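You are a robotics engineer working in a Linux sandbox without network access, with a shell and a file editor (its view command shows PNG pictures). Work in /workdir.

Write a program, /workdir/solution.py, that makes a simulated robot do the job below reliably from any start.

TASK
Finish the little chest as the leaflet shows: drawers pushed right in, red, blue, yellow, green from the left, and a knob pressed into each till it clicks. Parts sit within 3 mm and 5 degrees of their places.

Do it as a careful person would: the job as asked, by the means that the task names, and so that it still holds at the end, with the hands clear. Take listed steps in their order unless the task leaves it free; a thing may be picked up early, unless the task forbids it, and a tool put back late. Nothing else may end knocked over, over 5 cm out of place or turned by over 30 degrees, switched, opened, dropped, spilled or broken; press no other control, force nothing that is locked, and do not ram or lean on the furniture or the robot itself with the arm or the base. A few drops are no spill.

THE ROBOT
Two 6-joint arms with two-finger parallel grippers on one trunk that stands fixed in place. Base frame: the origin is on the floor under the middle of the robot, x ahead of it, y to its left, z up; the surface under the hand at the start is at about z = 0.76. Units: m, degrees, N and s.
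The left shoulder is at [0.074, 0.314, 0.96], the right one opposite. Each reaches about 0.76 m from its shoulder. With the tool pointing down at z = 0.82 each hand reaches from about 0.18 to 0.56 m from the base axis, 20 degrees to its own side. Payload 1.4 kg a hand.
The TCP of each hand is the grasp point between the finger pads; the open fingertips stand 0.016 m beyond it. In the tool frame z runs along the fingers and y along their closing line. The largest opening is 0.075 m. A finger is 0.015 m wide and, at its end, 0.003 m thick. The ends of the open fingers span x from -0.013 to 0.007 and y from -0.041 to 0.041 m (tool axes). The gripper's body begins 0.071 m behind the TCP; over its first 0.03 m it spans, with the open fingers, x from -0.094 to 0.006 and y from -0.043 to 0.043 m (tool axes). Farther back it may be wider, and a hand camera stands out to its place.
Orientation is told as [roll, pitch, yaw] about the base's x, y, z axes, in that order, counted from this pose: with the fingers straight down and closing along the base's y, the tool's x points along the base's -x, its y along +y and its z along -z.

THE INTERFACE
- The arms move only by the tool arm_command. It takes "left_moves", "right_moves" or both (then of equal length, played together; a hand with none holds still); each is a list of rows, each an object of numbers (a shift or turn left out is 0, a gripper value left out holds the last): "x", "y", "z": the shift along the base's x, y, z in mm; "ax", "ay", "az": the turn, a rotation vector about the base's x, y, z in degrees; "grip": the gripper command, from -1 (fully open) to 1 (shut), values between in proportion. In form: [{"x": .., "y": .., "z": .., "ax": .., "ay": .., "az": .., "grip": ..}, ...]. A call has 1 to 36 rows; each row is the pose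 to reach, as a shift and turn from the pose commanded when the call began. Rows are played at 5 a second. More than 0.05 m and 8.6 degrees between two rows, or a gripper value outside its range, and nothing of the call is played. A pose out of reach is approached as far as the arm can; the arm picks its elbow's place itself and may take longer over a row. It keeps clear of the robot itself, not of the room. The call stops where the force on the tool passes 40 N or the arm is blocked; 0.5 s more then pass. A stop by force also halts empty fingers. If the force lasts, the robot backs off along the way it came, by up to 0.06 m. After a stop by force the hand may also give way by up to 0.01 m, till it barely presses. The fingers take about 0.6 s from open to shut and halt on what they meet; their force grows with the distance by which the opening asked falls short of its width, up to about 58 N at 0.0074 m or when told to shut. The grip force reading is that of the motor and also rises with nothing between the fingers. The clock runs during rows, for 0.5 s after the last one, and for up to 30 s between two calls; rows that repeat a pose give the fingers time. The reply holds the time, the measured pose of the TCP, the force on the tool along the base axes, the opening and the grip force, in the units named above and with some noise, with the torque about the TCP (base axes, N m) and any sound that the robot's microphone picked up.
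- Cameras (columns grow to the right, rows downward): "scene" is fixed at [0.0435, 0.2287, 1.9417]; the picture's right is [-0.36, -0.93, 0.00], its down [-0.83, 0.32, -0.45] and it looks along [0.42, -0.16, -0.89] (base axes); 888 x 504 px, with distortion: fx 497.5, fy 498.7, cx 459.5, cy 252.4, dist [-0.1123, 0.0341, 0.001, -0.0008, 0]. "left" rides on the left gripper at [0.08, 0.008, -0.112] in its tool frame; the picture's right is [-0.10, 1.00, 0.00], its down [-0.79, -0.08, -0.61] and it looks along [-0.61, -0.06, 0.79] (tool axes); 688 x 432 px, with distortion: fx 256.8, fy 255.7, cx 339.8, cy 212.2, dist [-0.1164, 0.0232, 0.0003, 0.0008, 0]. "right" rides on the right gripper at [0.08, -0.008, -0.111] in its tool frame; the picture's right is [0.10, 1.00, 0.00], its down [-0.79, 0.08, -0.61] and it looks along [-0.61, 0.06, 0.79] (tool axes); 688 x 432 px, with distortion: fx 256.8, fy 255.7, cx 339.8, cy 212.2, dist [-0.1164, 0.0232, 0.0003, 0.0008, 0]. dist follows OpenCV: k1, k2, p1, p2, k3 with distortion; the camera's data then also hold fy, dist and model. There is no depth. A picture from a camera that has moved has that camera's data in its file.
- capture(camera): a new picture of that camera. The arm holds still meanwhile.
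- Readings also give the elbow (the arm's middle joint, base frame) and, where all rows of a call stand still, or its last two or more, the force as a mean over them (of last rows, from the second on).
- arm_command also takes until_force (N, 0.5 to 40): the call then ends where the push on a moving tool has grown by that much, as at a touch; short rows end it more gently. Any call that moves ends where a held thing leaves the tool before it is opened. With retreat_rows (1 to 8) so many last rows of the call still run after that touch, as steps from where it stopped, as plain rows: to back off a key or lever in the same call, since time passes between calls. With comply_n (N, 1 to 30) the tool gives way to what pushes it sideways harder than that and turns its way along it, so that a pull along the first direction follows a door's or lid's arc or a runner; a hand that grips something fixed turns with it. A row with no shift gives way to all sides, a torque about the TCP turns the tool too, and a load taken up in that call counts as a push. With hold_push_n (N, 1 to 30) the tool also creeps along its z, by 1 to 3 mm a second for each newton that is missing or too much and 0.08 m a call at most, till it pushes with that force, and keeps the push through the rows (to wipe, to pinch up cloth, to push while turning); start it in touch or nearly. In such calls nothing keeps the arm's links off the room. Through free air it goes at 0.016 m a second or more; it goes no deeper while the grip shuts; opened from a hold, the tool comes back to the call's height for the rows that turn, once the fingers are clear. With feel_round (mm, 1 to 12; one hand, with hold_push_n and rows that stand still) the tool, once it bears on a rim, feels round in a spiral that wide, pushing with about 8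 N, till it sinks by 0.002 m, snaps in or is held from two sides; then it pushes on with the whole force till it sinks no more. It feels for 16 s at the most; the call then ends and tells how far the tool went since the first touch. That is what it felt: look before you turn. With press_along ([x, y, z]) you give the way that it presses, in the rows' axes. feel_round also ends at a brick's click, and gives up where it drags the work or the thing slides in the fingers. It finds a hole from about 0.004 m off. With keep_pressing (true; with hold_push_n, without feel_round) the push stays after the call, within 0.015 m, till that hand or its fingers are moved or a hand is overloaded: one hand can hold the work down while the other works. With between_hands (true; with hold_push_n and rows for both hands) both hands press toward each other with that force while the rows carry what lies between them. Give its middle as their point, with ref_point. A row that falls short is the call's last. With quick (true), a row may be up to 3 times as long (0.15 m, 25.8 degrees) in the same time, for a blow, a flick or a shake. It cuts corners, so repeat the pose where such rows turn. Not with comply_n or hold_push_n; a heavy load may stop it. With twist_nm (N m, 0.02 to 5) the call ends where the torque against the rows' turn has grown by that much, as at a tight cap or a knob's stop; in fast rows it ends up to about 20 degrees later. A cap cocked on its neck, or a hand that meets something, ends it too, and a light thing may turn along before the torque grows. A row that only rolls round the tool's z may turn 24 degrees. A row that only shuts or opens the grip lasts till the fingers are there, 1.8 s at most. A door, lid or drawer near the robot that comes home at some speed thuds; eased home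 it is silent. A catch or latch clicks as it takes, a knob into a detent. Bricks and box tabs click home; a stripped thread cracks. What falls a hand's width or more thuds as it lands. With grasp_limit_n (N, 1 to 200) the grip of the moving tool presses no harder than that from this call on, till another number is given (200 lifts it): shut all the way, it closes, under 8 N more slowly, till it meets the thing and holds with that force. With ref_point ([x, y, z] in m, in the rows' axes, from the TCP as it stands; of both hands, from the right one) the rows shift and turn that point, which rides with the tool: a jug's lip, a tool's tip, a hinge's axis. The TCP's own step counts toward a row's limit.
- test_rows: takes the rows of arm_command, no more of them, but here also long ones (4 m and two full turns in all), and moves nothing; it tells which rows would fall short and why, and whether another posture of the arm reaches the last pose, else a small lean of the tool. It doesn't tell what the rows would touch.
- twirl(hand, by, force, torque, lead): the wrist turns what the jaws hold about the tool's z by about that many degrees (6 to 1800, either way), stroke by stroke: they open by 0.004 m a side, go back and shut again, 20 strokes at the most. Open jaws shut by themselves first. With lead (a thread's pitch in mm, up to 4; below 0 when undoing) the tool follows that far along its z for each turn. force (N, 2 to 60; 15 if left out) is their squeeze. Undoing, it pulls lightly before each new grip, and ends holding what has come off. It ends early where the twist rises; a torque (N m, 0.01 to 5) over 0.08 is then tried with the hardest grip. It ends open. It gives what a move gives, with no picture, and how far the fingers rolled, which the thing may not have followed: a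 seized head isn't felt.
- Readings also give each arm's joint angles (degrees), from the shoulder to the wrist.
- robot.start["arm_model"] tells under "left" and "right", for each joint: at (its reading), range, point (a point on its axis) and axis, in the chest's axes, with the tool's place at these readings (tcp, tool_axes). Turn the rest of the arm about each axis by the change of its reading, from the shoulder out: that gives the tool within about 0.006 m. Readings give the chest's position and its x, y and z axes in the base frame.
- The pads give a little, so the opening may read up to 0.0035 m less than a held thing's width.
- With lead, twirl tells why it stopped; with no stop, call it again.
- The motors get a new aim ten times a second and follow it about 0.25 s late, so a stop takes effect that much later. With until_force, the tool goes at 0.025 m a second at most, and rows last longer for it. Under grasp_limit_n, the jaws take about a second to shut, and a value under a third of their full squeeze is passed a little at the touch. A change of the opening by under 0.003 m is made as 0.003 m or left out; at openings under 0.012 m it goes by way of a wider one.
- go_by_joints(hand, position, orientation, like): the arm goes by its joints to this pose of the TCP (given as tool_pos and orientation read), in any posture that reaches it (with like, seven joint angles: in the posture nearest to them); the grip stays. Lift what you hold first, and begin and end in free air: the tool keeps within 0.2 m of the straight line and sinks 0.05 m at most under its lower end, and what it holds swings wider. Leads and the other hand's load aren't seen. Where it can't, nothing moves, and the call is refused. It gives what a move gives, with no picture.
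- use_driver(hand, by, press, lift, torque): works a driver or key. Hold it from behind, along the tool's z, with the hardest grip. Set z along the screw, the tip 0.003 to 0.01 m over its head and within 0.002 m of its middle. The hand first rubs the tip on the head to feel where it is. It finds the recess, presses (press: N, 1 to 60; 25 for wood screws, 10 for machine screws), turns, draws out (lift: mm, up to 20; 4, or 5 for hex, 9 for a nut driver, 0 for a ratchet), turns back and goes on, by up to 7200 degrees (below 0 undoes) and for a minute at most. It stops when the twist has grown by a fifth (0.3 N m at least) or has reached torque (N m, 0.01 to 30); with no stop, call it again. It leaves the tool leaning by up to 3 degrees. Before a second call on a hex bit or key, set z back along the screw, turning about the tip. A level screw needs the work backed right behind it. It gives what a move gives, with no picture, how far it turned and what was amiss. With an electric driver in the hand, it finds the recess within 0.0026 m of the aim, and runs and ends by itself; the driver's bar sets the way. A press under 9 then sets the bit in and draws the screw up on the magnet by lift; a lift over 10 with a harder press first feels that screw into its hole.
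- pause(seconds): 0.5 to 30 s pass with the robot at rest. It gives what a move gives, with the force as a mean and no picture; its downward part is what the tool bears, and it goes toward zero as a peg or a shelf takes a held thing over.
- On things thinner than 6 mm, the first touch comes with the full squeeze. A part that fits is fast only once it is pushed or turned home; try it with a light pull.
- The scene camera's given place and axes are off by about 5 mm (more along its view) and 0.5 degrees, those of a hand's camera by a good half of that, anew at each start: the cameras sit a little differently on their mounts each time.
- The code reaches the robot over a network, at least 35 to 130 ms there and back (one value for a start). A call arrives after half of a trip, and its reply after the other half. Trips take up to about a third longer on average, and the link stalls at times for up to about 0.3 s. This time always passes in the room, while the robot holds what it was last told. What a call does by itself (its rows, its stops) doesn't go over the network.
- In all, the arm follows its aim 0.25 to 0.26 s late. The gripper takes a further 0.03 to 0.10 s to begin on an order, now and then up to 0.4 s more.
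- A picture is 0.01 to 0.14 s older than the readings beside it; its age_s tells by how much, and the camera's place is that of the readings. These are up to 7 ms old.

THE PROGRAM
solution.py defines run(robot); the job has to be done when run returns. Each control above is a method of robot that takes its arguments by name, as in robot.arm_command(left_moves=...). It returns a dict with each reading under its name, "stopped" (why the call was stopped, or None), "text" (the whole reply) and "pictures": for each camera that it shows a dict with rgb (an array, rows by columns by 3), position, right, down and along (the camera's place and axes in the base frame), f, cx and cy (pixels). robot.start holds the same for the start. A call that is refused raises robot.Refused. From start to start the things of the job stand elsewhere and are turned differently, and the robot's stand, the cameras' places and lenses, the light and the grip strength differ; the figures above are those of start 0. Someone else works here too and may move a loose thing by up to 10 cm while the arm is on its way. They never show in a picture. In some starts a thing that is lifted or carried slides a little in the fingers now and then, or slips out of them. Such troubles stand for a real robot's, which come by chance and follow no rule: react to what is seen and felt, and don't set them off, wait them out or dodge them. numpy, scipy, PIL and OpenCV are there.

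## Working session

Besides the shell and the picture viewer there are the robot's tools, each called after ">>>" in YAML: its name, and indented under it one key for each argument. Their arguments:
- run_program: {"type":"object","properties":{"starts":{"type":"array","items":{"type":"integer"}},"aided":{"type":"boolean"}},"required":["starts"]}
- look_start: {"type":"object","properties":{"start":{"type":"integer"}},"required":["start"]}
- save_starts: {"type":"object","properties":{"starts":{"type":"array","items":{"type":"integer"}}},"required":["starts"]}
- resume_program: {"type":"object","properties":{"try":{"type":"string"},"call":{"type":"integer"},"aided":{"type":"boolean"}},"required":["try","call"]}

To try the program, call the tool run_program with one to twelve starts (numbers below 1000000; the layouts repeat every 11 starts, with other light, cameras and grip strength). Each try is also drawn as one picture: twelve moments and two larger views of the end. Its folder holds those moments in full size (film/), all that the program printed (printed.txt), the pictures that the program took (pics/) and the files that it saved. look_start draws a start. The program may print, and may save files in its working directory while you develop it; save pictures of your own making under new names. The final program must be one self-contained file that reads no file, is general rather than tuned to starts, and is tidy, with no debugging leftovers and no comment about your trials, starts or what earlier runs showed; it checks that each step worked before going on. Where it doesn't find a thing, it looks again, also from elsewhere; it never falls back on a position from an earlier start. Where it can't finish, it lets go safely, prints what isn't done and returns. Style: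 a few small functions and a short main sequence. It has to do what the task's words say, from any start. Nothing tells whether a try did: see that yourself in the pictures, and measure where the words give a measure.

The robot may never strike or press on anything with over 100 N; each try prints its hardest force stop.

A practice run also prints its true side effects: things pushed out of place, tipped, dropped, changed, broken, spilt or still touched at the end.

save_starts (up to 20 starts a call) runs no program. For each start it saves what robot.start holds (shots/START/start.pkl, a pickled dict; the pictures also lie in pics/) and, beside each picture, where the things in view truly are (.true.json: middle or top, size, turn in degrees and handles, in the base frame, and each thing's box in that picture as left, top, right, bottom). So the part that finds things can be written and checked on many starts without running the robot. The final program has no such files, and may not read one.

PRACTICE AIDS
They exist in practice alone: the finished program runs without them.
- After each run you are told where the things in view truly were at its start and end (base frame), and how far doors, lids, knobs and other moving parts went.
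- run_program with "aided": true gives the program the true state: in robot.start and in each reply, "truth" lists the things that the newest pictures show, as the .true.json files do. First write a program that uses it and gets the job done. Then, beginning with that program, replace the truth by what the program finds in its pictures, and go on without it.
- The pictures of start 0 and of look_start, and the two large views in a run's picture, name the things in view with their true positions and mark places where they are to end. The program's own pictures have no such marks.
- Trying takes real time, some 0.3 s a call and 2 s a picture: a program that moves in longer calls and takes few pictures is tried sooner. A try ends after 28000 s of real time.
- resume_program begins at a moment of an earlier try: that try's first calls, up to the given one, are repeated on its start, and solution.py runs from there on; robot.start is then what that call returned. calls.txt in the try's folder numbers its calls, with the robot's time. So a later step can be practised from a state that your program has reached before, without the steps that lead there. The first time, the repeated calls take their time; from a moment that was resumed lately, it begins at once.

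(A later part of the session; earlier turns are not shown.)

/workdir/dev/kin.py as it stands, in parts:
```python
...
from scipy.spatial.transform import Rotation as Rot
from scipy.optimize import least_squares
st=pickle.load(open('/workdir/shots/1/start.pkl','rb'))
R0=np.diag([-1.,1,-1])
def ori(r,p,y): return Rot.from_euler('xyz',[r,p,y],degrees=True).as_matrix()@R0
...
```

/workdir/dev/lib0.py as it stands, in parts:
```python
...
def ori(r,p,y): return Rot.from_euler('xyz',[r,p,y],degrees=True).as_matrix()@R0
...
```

```bash
cd /workdir; ls runs/003_start7 runs/003_start7/pics | head -80; head -30 runs/003_start7/printed.txt; cat > dev/view.py <<'EOF'
import pickle,cv2,numpy as np,sys
def load(run,name):
    r=pickle.load(open(f'/workdir/runs/{run}/{name}.pkl','rb'))
    return r,list(r['pictures'].values())[0]
def show(run,names,scale=1.0,cols=2,out='/workdir/v/a.png',crop=None):
    ims=[]
    for n in names:
        im=load(run,n)[1]['rgb'][::-1,::-1,::-1]
        if crop: im=im[crop[1]:crop[3],crop[0]:crop[2]]
        im=cv2.resize(im,None,fx=scale,fy=scale,interpolation=cv2.INTER_CUBIC)
        cv2.putText(im,n,(5,20),0,.7,(0,0,255),2); ims.append(im)
    while len(ims)%cols: ims.append(ims[0]*0)
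    cv2.imwrite(out,np.vstack([np.hstack(ims[i:i+cols]) for i in range(0,len(ims),cols)]))
EOF
cd dev; python3 -c "
from view import *
show('003_start7',['c0','c1','c2','c3','c4','d0'],1.3)
show('003_start7',['d1','k0','k2','k3','g0','g1'],1.3,out='/workdir/v/b.png')"
```

```text
runs/003_start7:
c0.pkl
c1.pkl
c2.pkl
c3.pkl
c4.pkl
calls.txt
d0.pkl
d1.pkl
film
film.png
g0.pkl
g1.pkl
k0.pkl
k1.pkl
k2.pkl
k3.pkl
pics
printed.txt
s1.pkl
solution.py

runs/003_start7/pics:
000_left.json
000_left.png
000_right.json
000_right.png
000_scene.json
000_scene.png
005_right.json
005_right.png
007_right.json
007_right.png
009_right.json
009_right.png
011_right.json
011_right.png
014_right.json
014_right.png
019_right.json
019_right.png
021_right.json
021_right.png
024_right.json
024_right.png
027_right.json
027_right.png
029_right.json
029_right.png
031_right.json
031_right.png
039_left.json
039_left.png
041_left.json
041_left.png
042_scene.json
042_scene.png
right t 1.0 pos [0.3958, -0.2999, 0.9278] ori [-0.4, 0.8, 0.6] F [-2.1, 0.4, -1.7] w 0.075 0.0 stop None []
clock: 1.0
left_tool_pos: [0.3966, 0.3025, 0.886]
left_orientation: [0.1, 0.1, 0.0]
left_contact_force: [-0.3, 0.0, 0.3]
left_ft_torque: [0.04, 0.05, 0.0]
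left_grip_width: 0.075
left_finger_force: 0.1
left_joint angles: [-0.3, 26.7, 0.0, 93.1, 60.3, 90.1, -0.3]
left_elbow: [0.199, 0.301, 1.1962]
right_tool_pos: [0.3958, -0.2999, 0.9278]
right_orientation: [-0.4, 0.8, 0.6]
right_contact_force: [-2.1, 0.4, -1.7]
right_ft_torque: [0.02, -0.04, -0.02]
right_grip_width: 0.075
right_finger_force: 0.0
right_joint angles: [0.3, 25.3, 0.0, 85.6, 69.9, 90.4, -0.3]
right_elbow: [0.1929, -0.2992, 1.199]
right joints allow a turn about the tool's z of: [120.0, -120.0]
chest position: [-0.0, 0.0001, 0.96]
chest axes: [[1.0, 0.0, 0.0], [0.0, 1.0, 0.0], [0.0, 0.0, 1.0]]
goto [ 0.36 -0.3   0.93]
right t 3.0 pos [0.3625, -0.3001, 0.9371] ori [0.1, -40.7, 0.0] F [3.0, 0.3, 1.3] w 0.075 0.0 stop None []
goto [ 0.36 -0.05  0.9 ]
right t 5.8 pos [0.3585, -0.0525, 0.8992] ori [0.4, -40.7, -0.1] F [-1.8, -2.9, -0.8] w 0.075 0.0 stop None []
taken
goto [ 0.4  -0.05  0.86]
right t 7.0 pos [0.3987, -0.0483, 0.8607] ori [-0.6, -39.6, -0.1] F [-3.5, -2.4, 0.6] w 0.075 0.0 stop None []
goto [ 0.43  -0.05   0.845]
right t 8.1 pos [0.4316, -0.045, 0.8501] ori [1.5, -45.4, -0.6] F [0.0, 0.3, 1.7] w 0.075 0.1 stop None []
```

View /workdir/v/a.png

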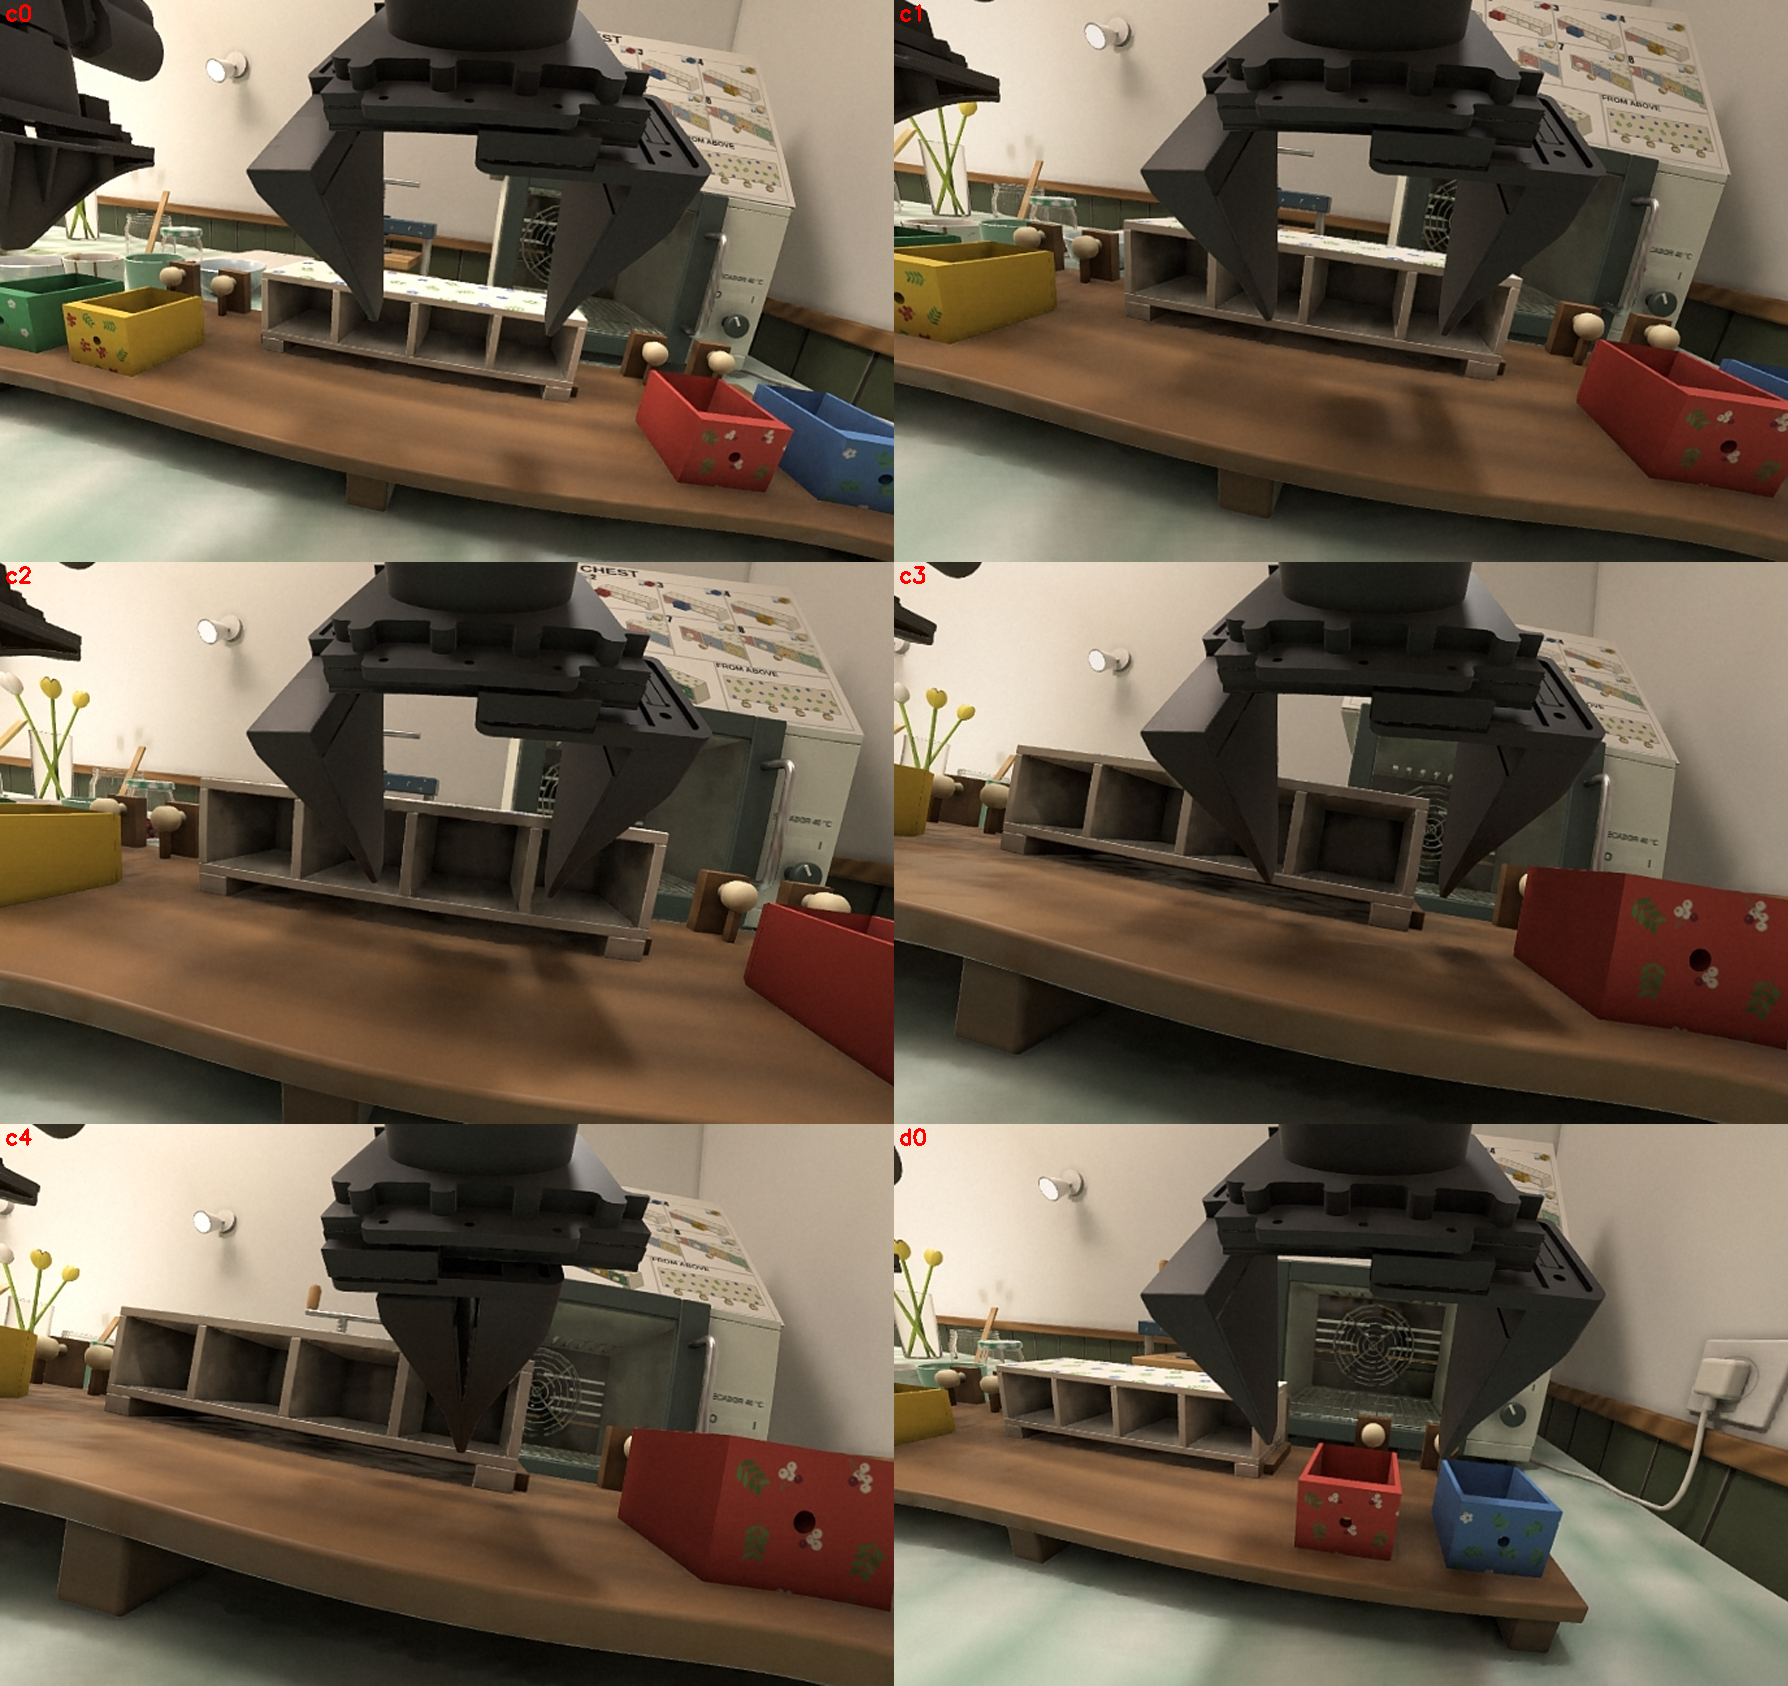

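View /workdir/v/b.png

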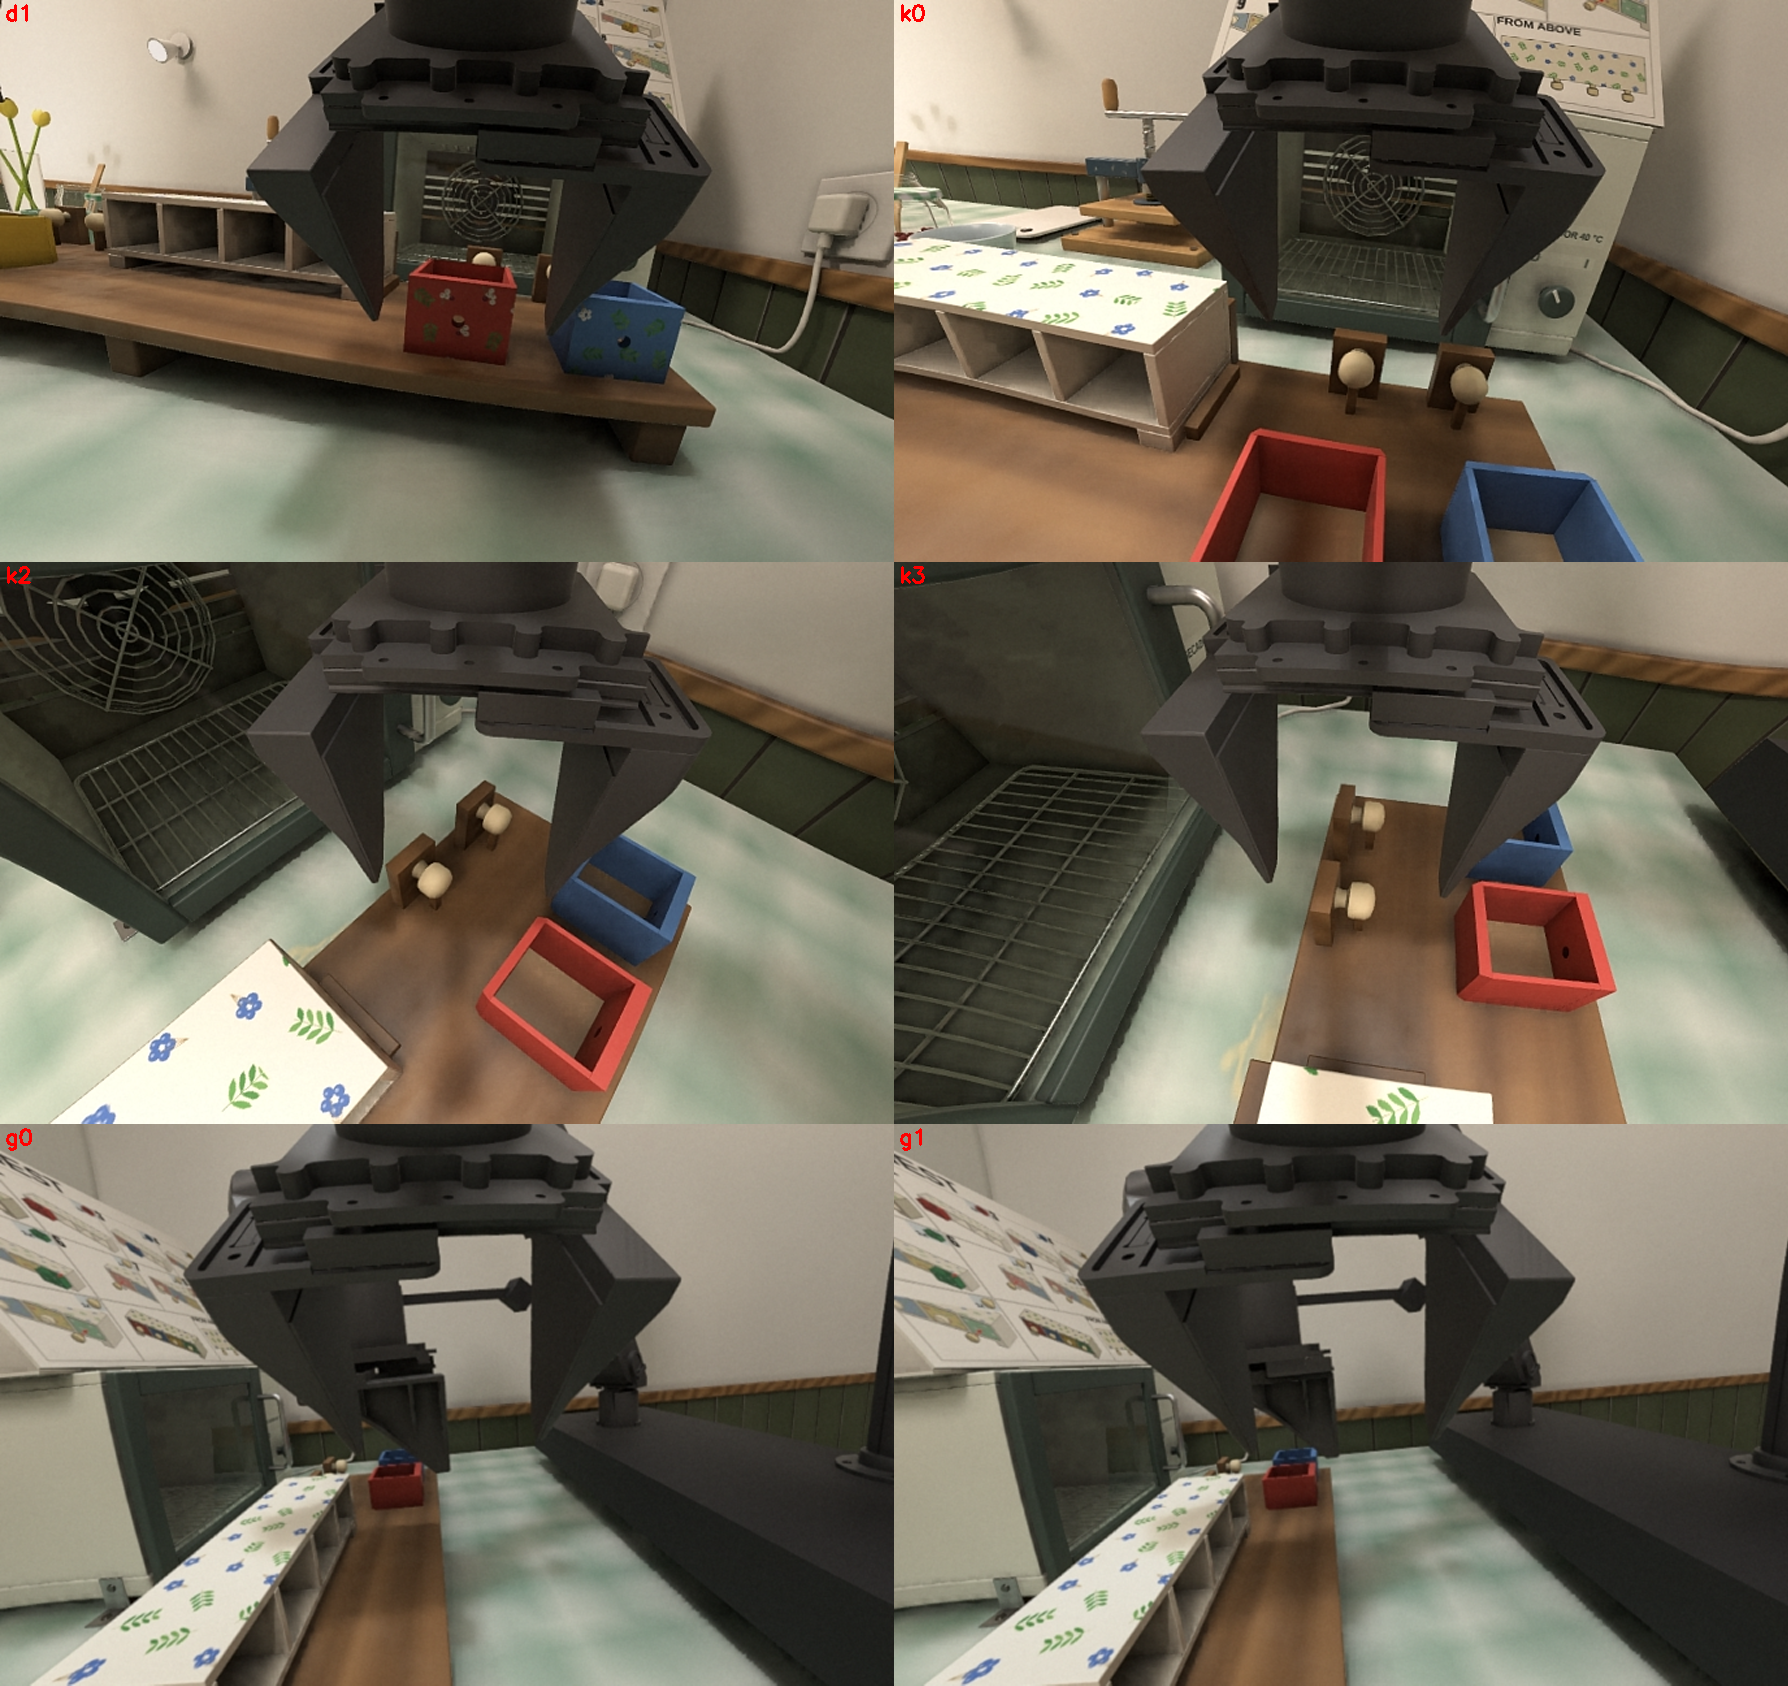

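```bash
cd /workdir/dev; python3 -c "
from view import *
def crop(n,b,s):
    im=load('003_start7',n)[1]['rgb'][::-1,::-1,::-1]
    return cv2.resize(im[b[1]:b[3],b[0]:b[2]],None,fx=s,fy=s,interpolation=cv2.INTER_CUBIC)
a=crop('k3',(300,160,580,360),3)
b=crop('k0',(200,210,480,410),3)
c=crop('g0',(230,110,440,310),3); c=np.pad(c,((0,0),(0,840-c.shape[1]),(0,0)))
d=crop('c2',(300,170,580,370),3)
cv2.imwrite('/workdir/v/a.png',np.vstack([np.hstack([a,b]),np.hstack([c,d])]))
"
```

```text
(no output)
```

View /workdir/v/a.png

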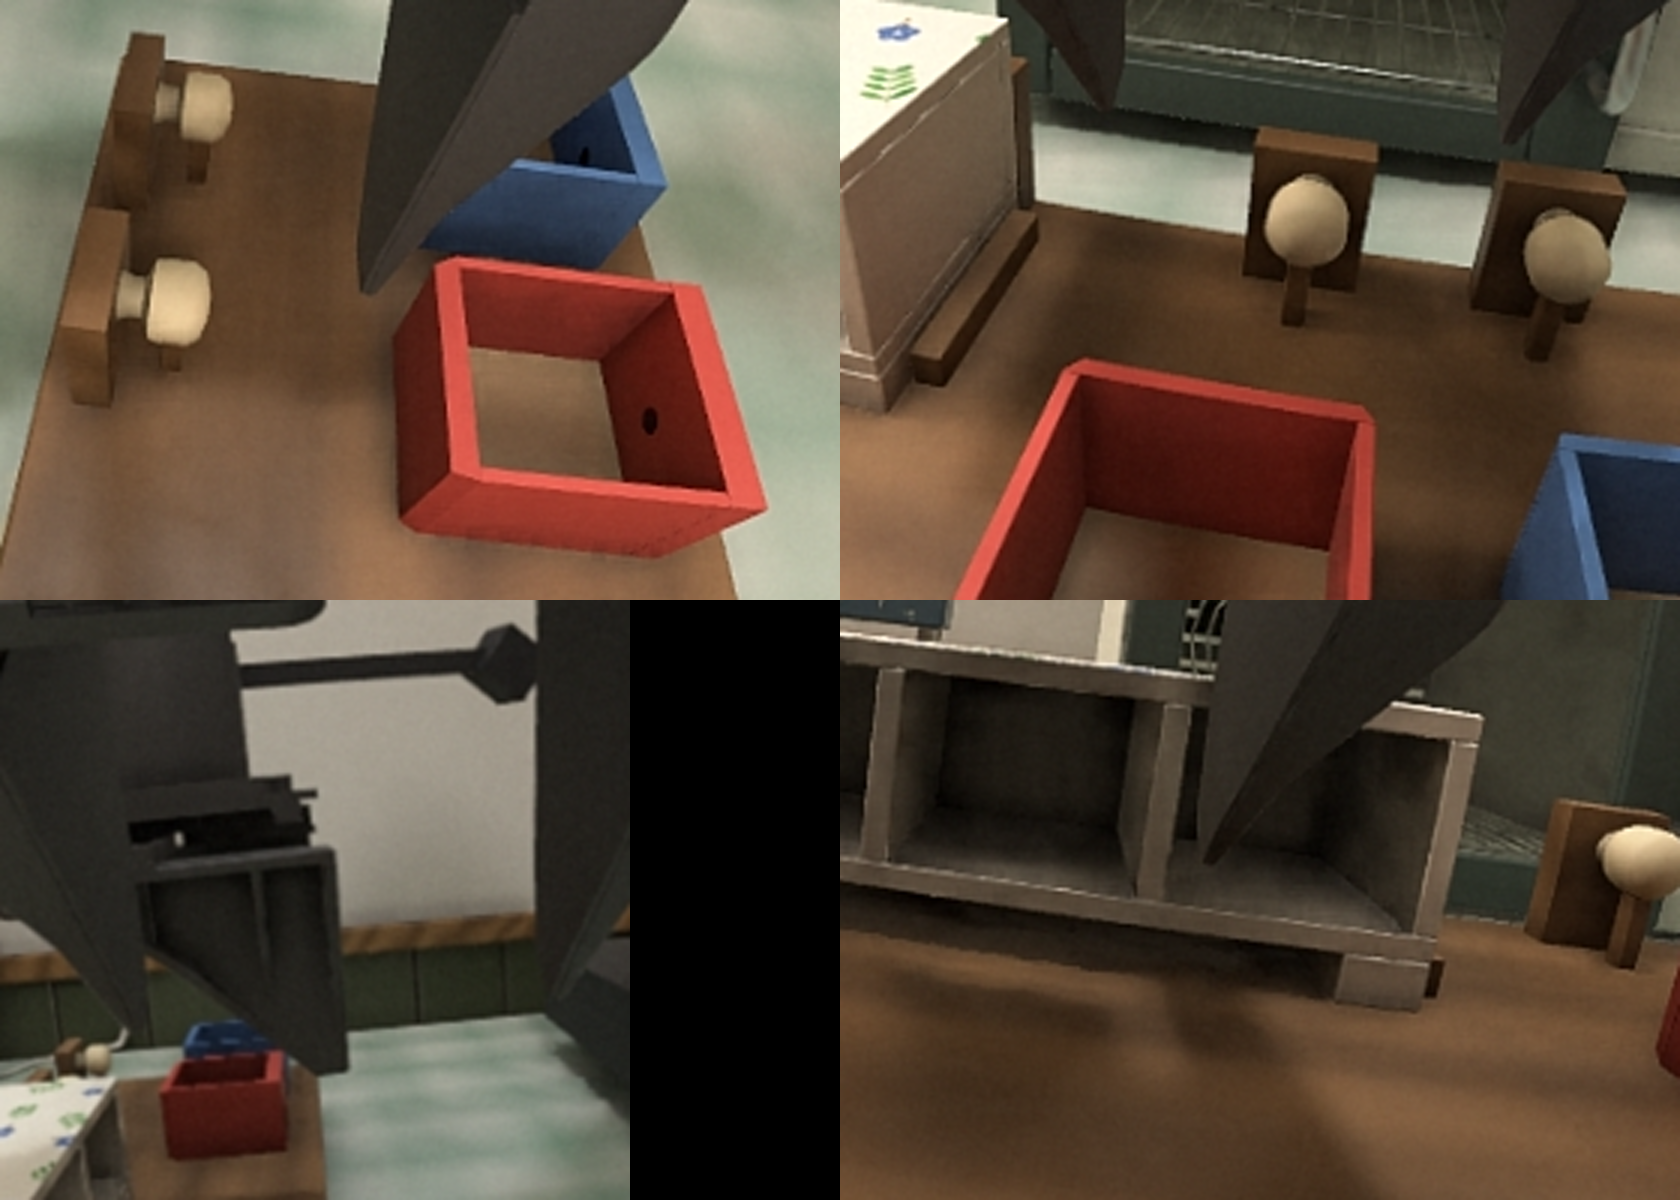

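```bash
cd /workdir/dev; cat > vis0.py <<'EOF'
import numpy as np, cv2
from scipy.spatial.transform import Rotation as Rot
from scipy.ndimage import map_coordinates
def rigid(R=np.eye(3),t=(0,0,0)):
    T=np.eye(4); T[:3,:3]=R; T[:3,3]=t; return T
def apply(T,P): return np.asarray(P)@T[:3,:3].T+T[:3,3]
inv=np.linalg.inv
def twist(v): return rigid(Rot.from_rotvec(v[3:]).as_matrix(),v[:3])
def untwist(T): return np.r_[T[:3,3],Rot.from_matrix(T[:3,:3]).as_rotvec()]
def fmt(T):
    v=untwist(T); return '[%7.1f %7.1f %7.1f | %5.1f %5.1f %5.1f]'%(*(v[:3]*1000),*np.degrees(v[3:]))
def campose(p):
    R=np.column_stack([p['right'],p['down'],p['along']]); U,_,V=np.linalg.svd(R)
    return rigid(U@V,p['position'])
def proj(p,P):
    z=np.maximum(P[...,2],1e-3); x=P[...,0]/z; y=P[...,1]/z
    k1,k2,p1,p2,k3=p['dist']; r2=np.minimum(x*x+y*y,9); g=1+r2*(k1+r2*(k2+r2*k3))
    return np.stack([p['f']*(x*g+2*p1*x*y+p2*(r2+2*x*x))+p['cx'],p['fy']*(y*g+p1*(r2+2*y*y)+2*p2*x*y)+p['cy']],-1)
def rays(p,uv):
    K=np.array([[p['f'],0,p['cx']],[0,p['fy'],p['cy']],[0,0,1]])
    q=cv2.undistortPointsIter(np.array(uv,float).reshape(-1,1,2),K,np.array(p['dist'],float),None,None,(3,50,1e-9)).reshape(-1,2)
    return np.c_[q,np.ones(len(q))]
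EOF
cat > m1.py <<'EOF'
from vis0 import *
from view import load
import sys
# rectify the chest front plane from hand-picked corners to read off the dimensions
r,p=load('003_start7','c2')
def up(u,v,s=1.3,ox=0,oy=562): return [687-((u-ox+.5)/s-.5),431-((v-oy+.5)/s-.5)]
uv=np.array([up(200.5,778),up(667,833),up(654,937),up(199,875)])
P=np.array([[0,.1255,.067],[0,-.1255,.067],[0,-.1255,.012],[0,.1255,.012]])
q=rays(p,uv)[:,:2]
ok,rv,tv=cv2.solvePnP(P,q,np.eye(3),None,flags=cv2.SOLVEPNP_IPPE)
T=rigid(cv2.Rodrigues(rv)[0],tv.ravel())
print(fmt(campose(p)@T), proj(p,apply(T,P))-uv)
s=7000
Y,Z=np.meshgrid(.13-np.arange(int(.26*s))/s,.075-np.arange(int(.085*s))/s)
m=proj(p,apply(T,np.stack([0*Y,Y,Z],-1))).astype(np.float32)
im=cv2.remap(p['rgb'][...,::-1],m[...,0],m[...,1],cv2.INTER_CUBIC)
im=cv2.convertScaleAbs(im,alpha=1.5)
for y in range(-130,131,10):
    u=int((.13-y/1000)*s); cv2.line(im,(u,0),(u,15),(0,0,255)); cv2.putText(im,str(y),(u-10,30),0,.4,(0,0,255))
for z in range(0,71,5):
    v=int((.075-z/1000)*s); cv2.line(im,(1090,v),(1110,v),(0,0,255)); cv2.putText(im,str(z),(1112,v+4),0,.4,(0,0,255))
cv2.imwrite('/workdir/v/a.png',im)
EOF
python3 m1.py
```

```text
Traceback (most recent call last):
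  File "/workdir/dev/m1.py", line 10, in <module>
    ok,rv,tv=cv2.solvePnP(P,q,np.eye(3),None,flags=cv2.SOLVEPNP_IPPE)
             ~~~~~~~~~~~~^^^^^^^^^^^^^^^^^^^^^^^^^^^^^^^^^^^^^^^^^^^^
cv2.error: OpenCV(4.12.0) /io/opencv/modules/calib3d/src/solvepnp.cpp:835: error: (-215:Assertion failed) ( (npoints >= 4) || (npoints == 3 && flags == SOLVEPNP_ITERATIVE && useExtrinsicGuess) || (npoints >= 3 && flags == SOLVEPNP_SQPNP) ) && npoints == std::max(ipoints.checkVector(2, CV_32F), ipoints.checkVector(2, CV_64F)) in function 'solvePnPGeneric'
```

View /workdir/v/a.png

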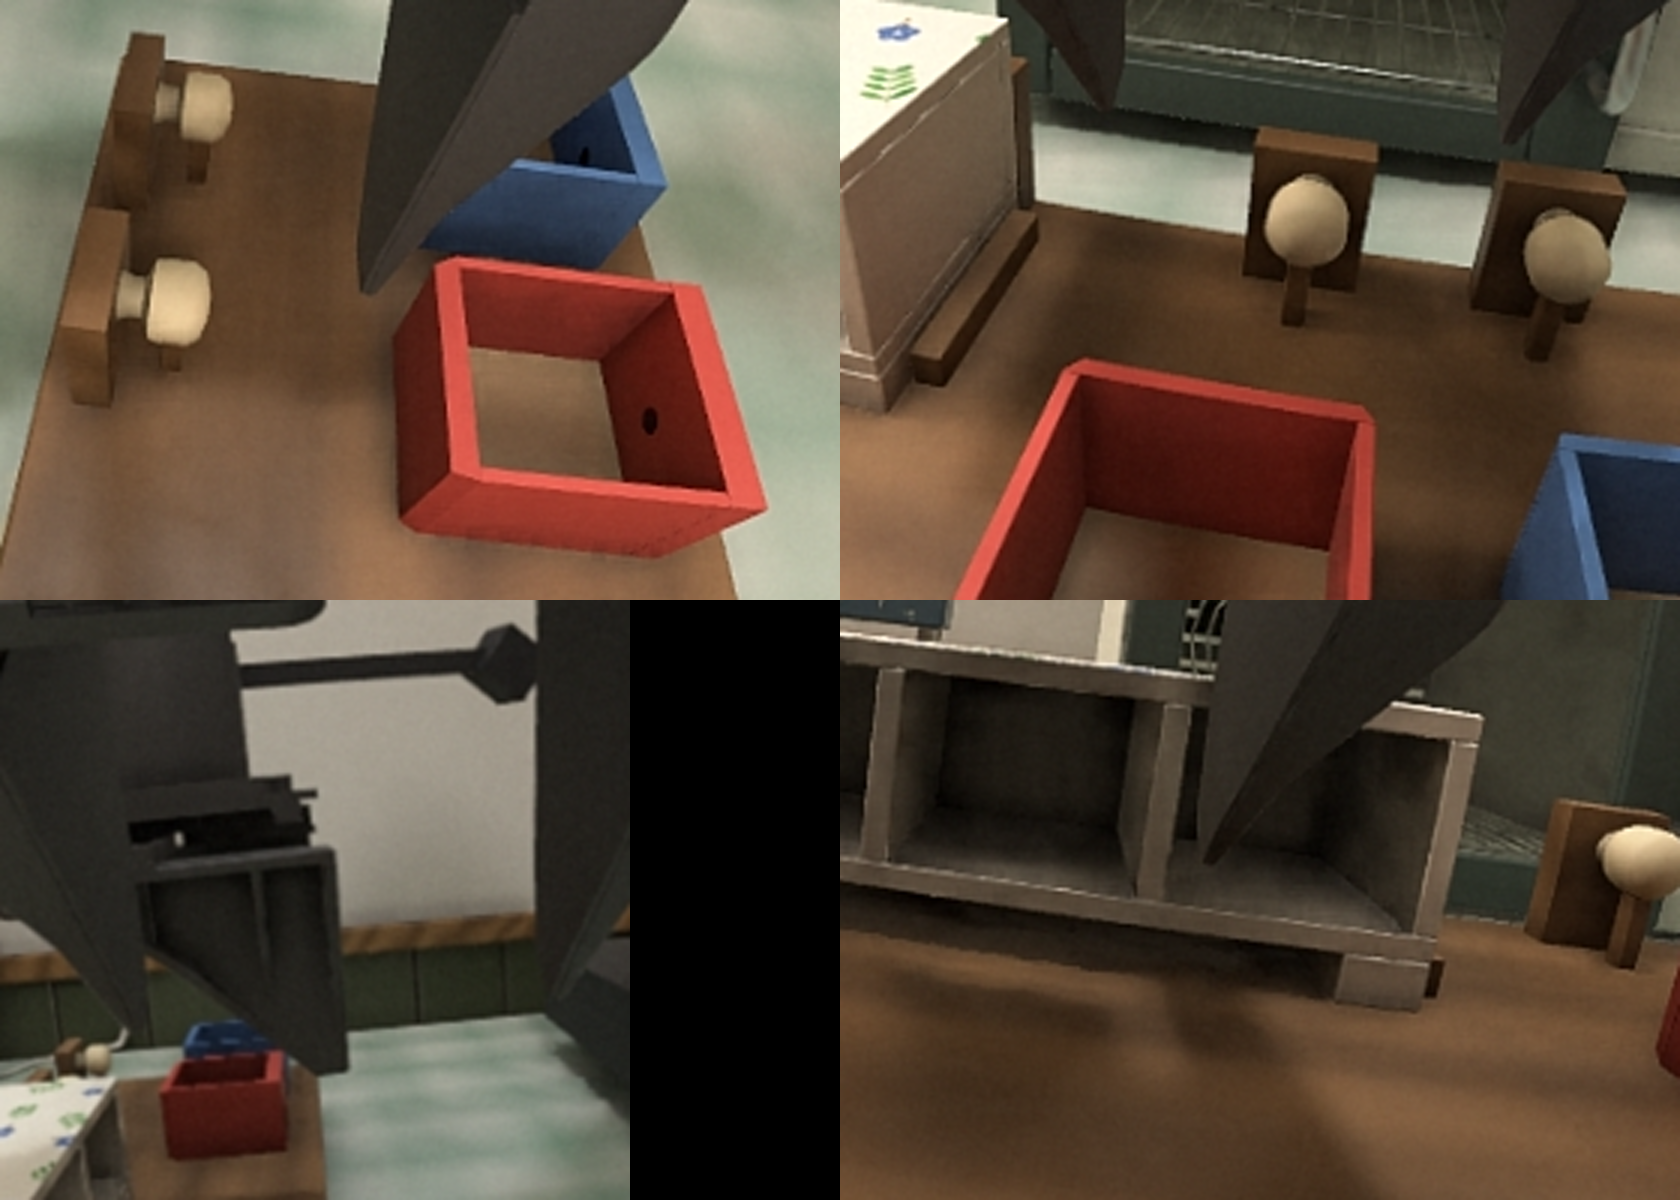

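```bash
cd /workdir/dev; sed -i 's/q=rays(p,uv)\[:,:2\]/q=rays(p,uv)[:,:2].copy()/' m1.py; python3 m1.py
```

```text
[  461.6   -14.6   807.0 |   2.5  -6.0  -5.7] [[ 3.59316601 -2.77568699]
 [-5.41333269  3.33430077]
 [ 5.30794661 -3.0778267 ]
 [-3.35947143  2.3215391 ]]
```

```bash
cd /workdir/dev; python3 - <<'EOF'
s=open('m1.py').read()
s=s.replace("print(fmt(campose","from scipy.optimize import least_squares\nT=T@twist(least_squares(lambda v:(proj(p,apply(T@twist(v),P))-uv).ravel(),np.zeros(6)).x)\nprint(fmt(campose")
open('m1.py','w').write(s)
EOF
python3 m1.py
```

```text
[  459.5   -23.5   806.3 |   3.7   2.6   0.9] [[-1.56694112 -0.40555618]
 [-1.9979372   0.49240426]
 [ 2.06775196  0.27897434]
 [ 1.56022732 -0.41453911]]
```

View /workdir/v/a.png

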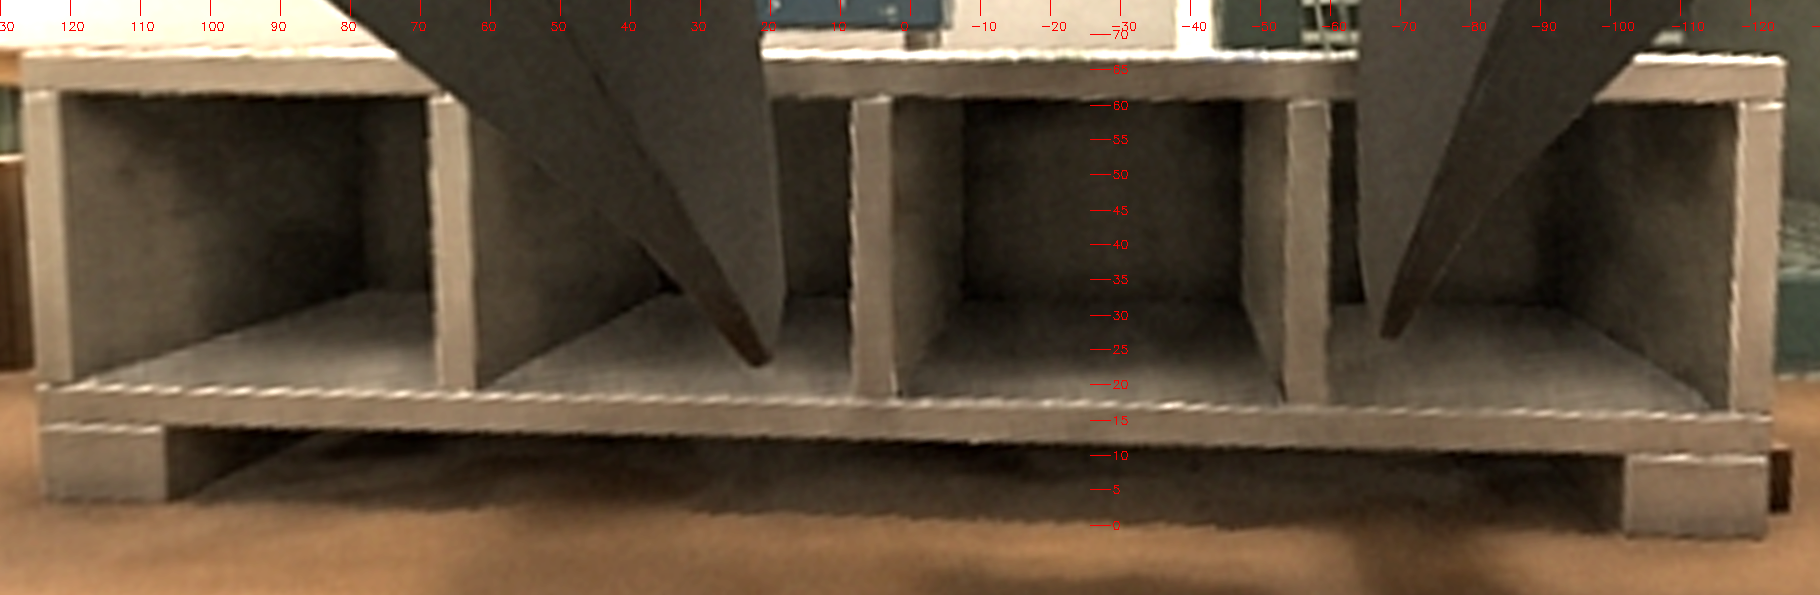

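```bash
cd /workdir/dev; cat > m2.py <<'EOF'
from vis0 import *
import pickle
from lib0 import ori
rows=[]
for h in ('left','right'):
    ims=[]
    for s in (0,2,5,6,11,13):
        st=pickle.load(open(f'/workdir/shots/{s}/start.pkl','rb')); p=st['pictures'][h]
        T=rigid(ori(*st[h+'_orientation']),st[h+'_tool_pos'])
        M=inv(T)@campose(p)
        if s<3: print(h,fmt(M),p['f'],p['cx'],p['cy'],p['dist'])
        im=p['rgb'][...,::-1].copy()
        S=3
        im=cv2.resize(im[150:350,150:520],None,fx=S,fy=S,interpolation=cv2.INTER_CUBIC)
        for sg in (1,-1):
            P=np.array([[.007,sg*.0375,-.055],[.007,sg*.0375,.016],[-.013,sg*.0375,.016],[-.013,sg*.041,.016],[.007,sg*.041,.016]])
            uv=(proj(p,apply(inv(M),P))-[150,150]+.5)*S-.5
            cv2.polylines(im,[np.round(uv).astype(np.int32)],False,(0,0,255),1)
        ims.append(im[:300,250:900])
    rows.append(np.vstack([np.hstack(ims[:3]),np.hstack(ims[3:])]))
cv2.imwrite('/workdir/v/a.png',np.vstack(rows))
EOF
python3 m2.py
```

```text
left [   80.0     7.0  -111.4 | -28.4 -31.3  91.7] 256.8 339.8 212.2 [-0.1164  0.0232  0.0003  0.0008  0.    ]
left [   80.6     7.2  -111.6 | -28.4 -31.4  91.7] 256.8 339.8 212.2 [-0.1164  0.0232  0.0003  0.0008  0.    ]
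right [   80.6    -7.9  -111.4 | -30.6 -27.7  81.0] 256.8 339.8 212.2 [-0.1164  0.0232  0.0003  0.0008  0.    ]
right [   80.2    -7.6  -111.7 | -30.5 -27.7  81.0] 256.8 339.8 212.2 [-0.1164  0.0232  0.0003  0.0008  0.    ]
```

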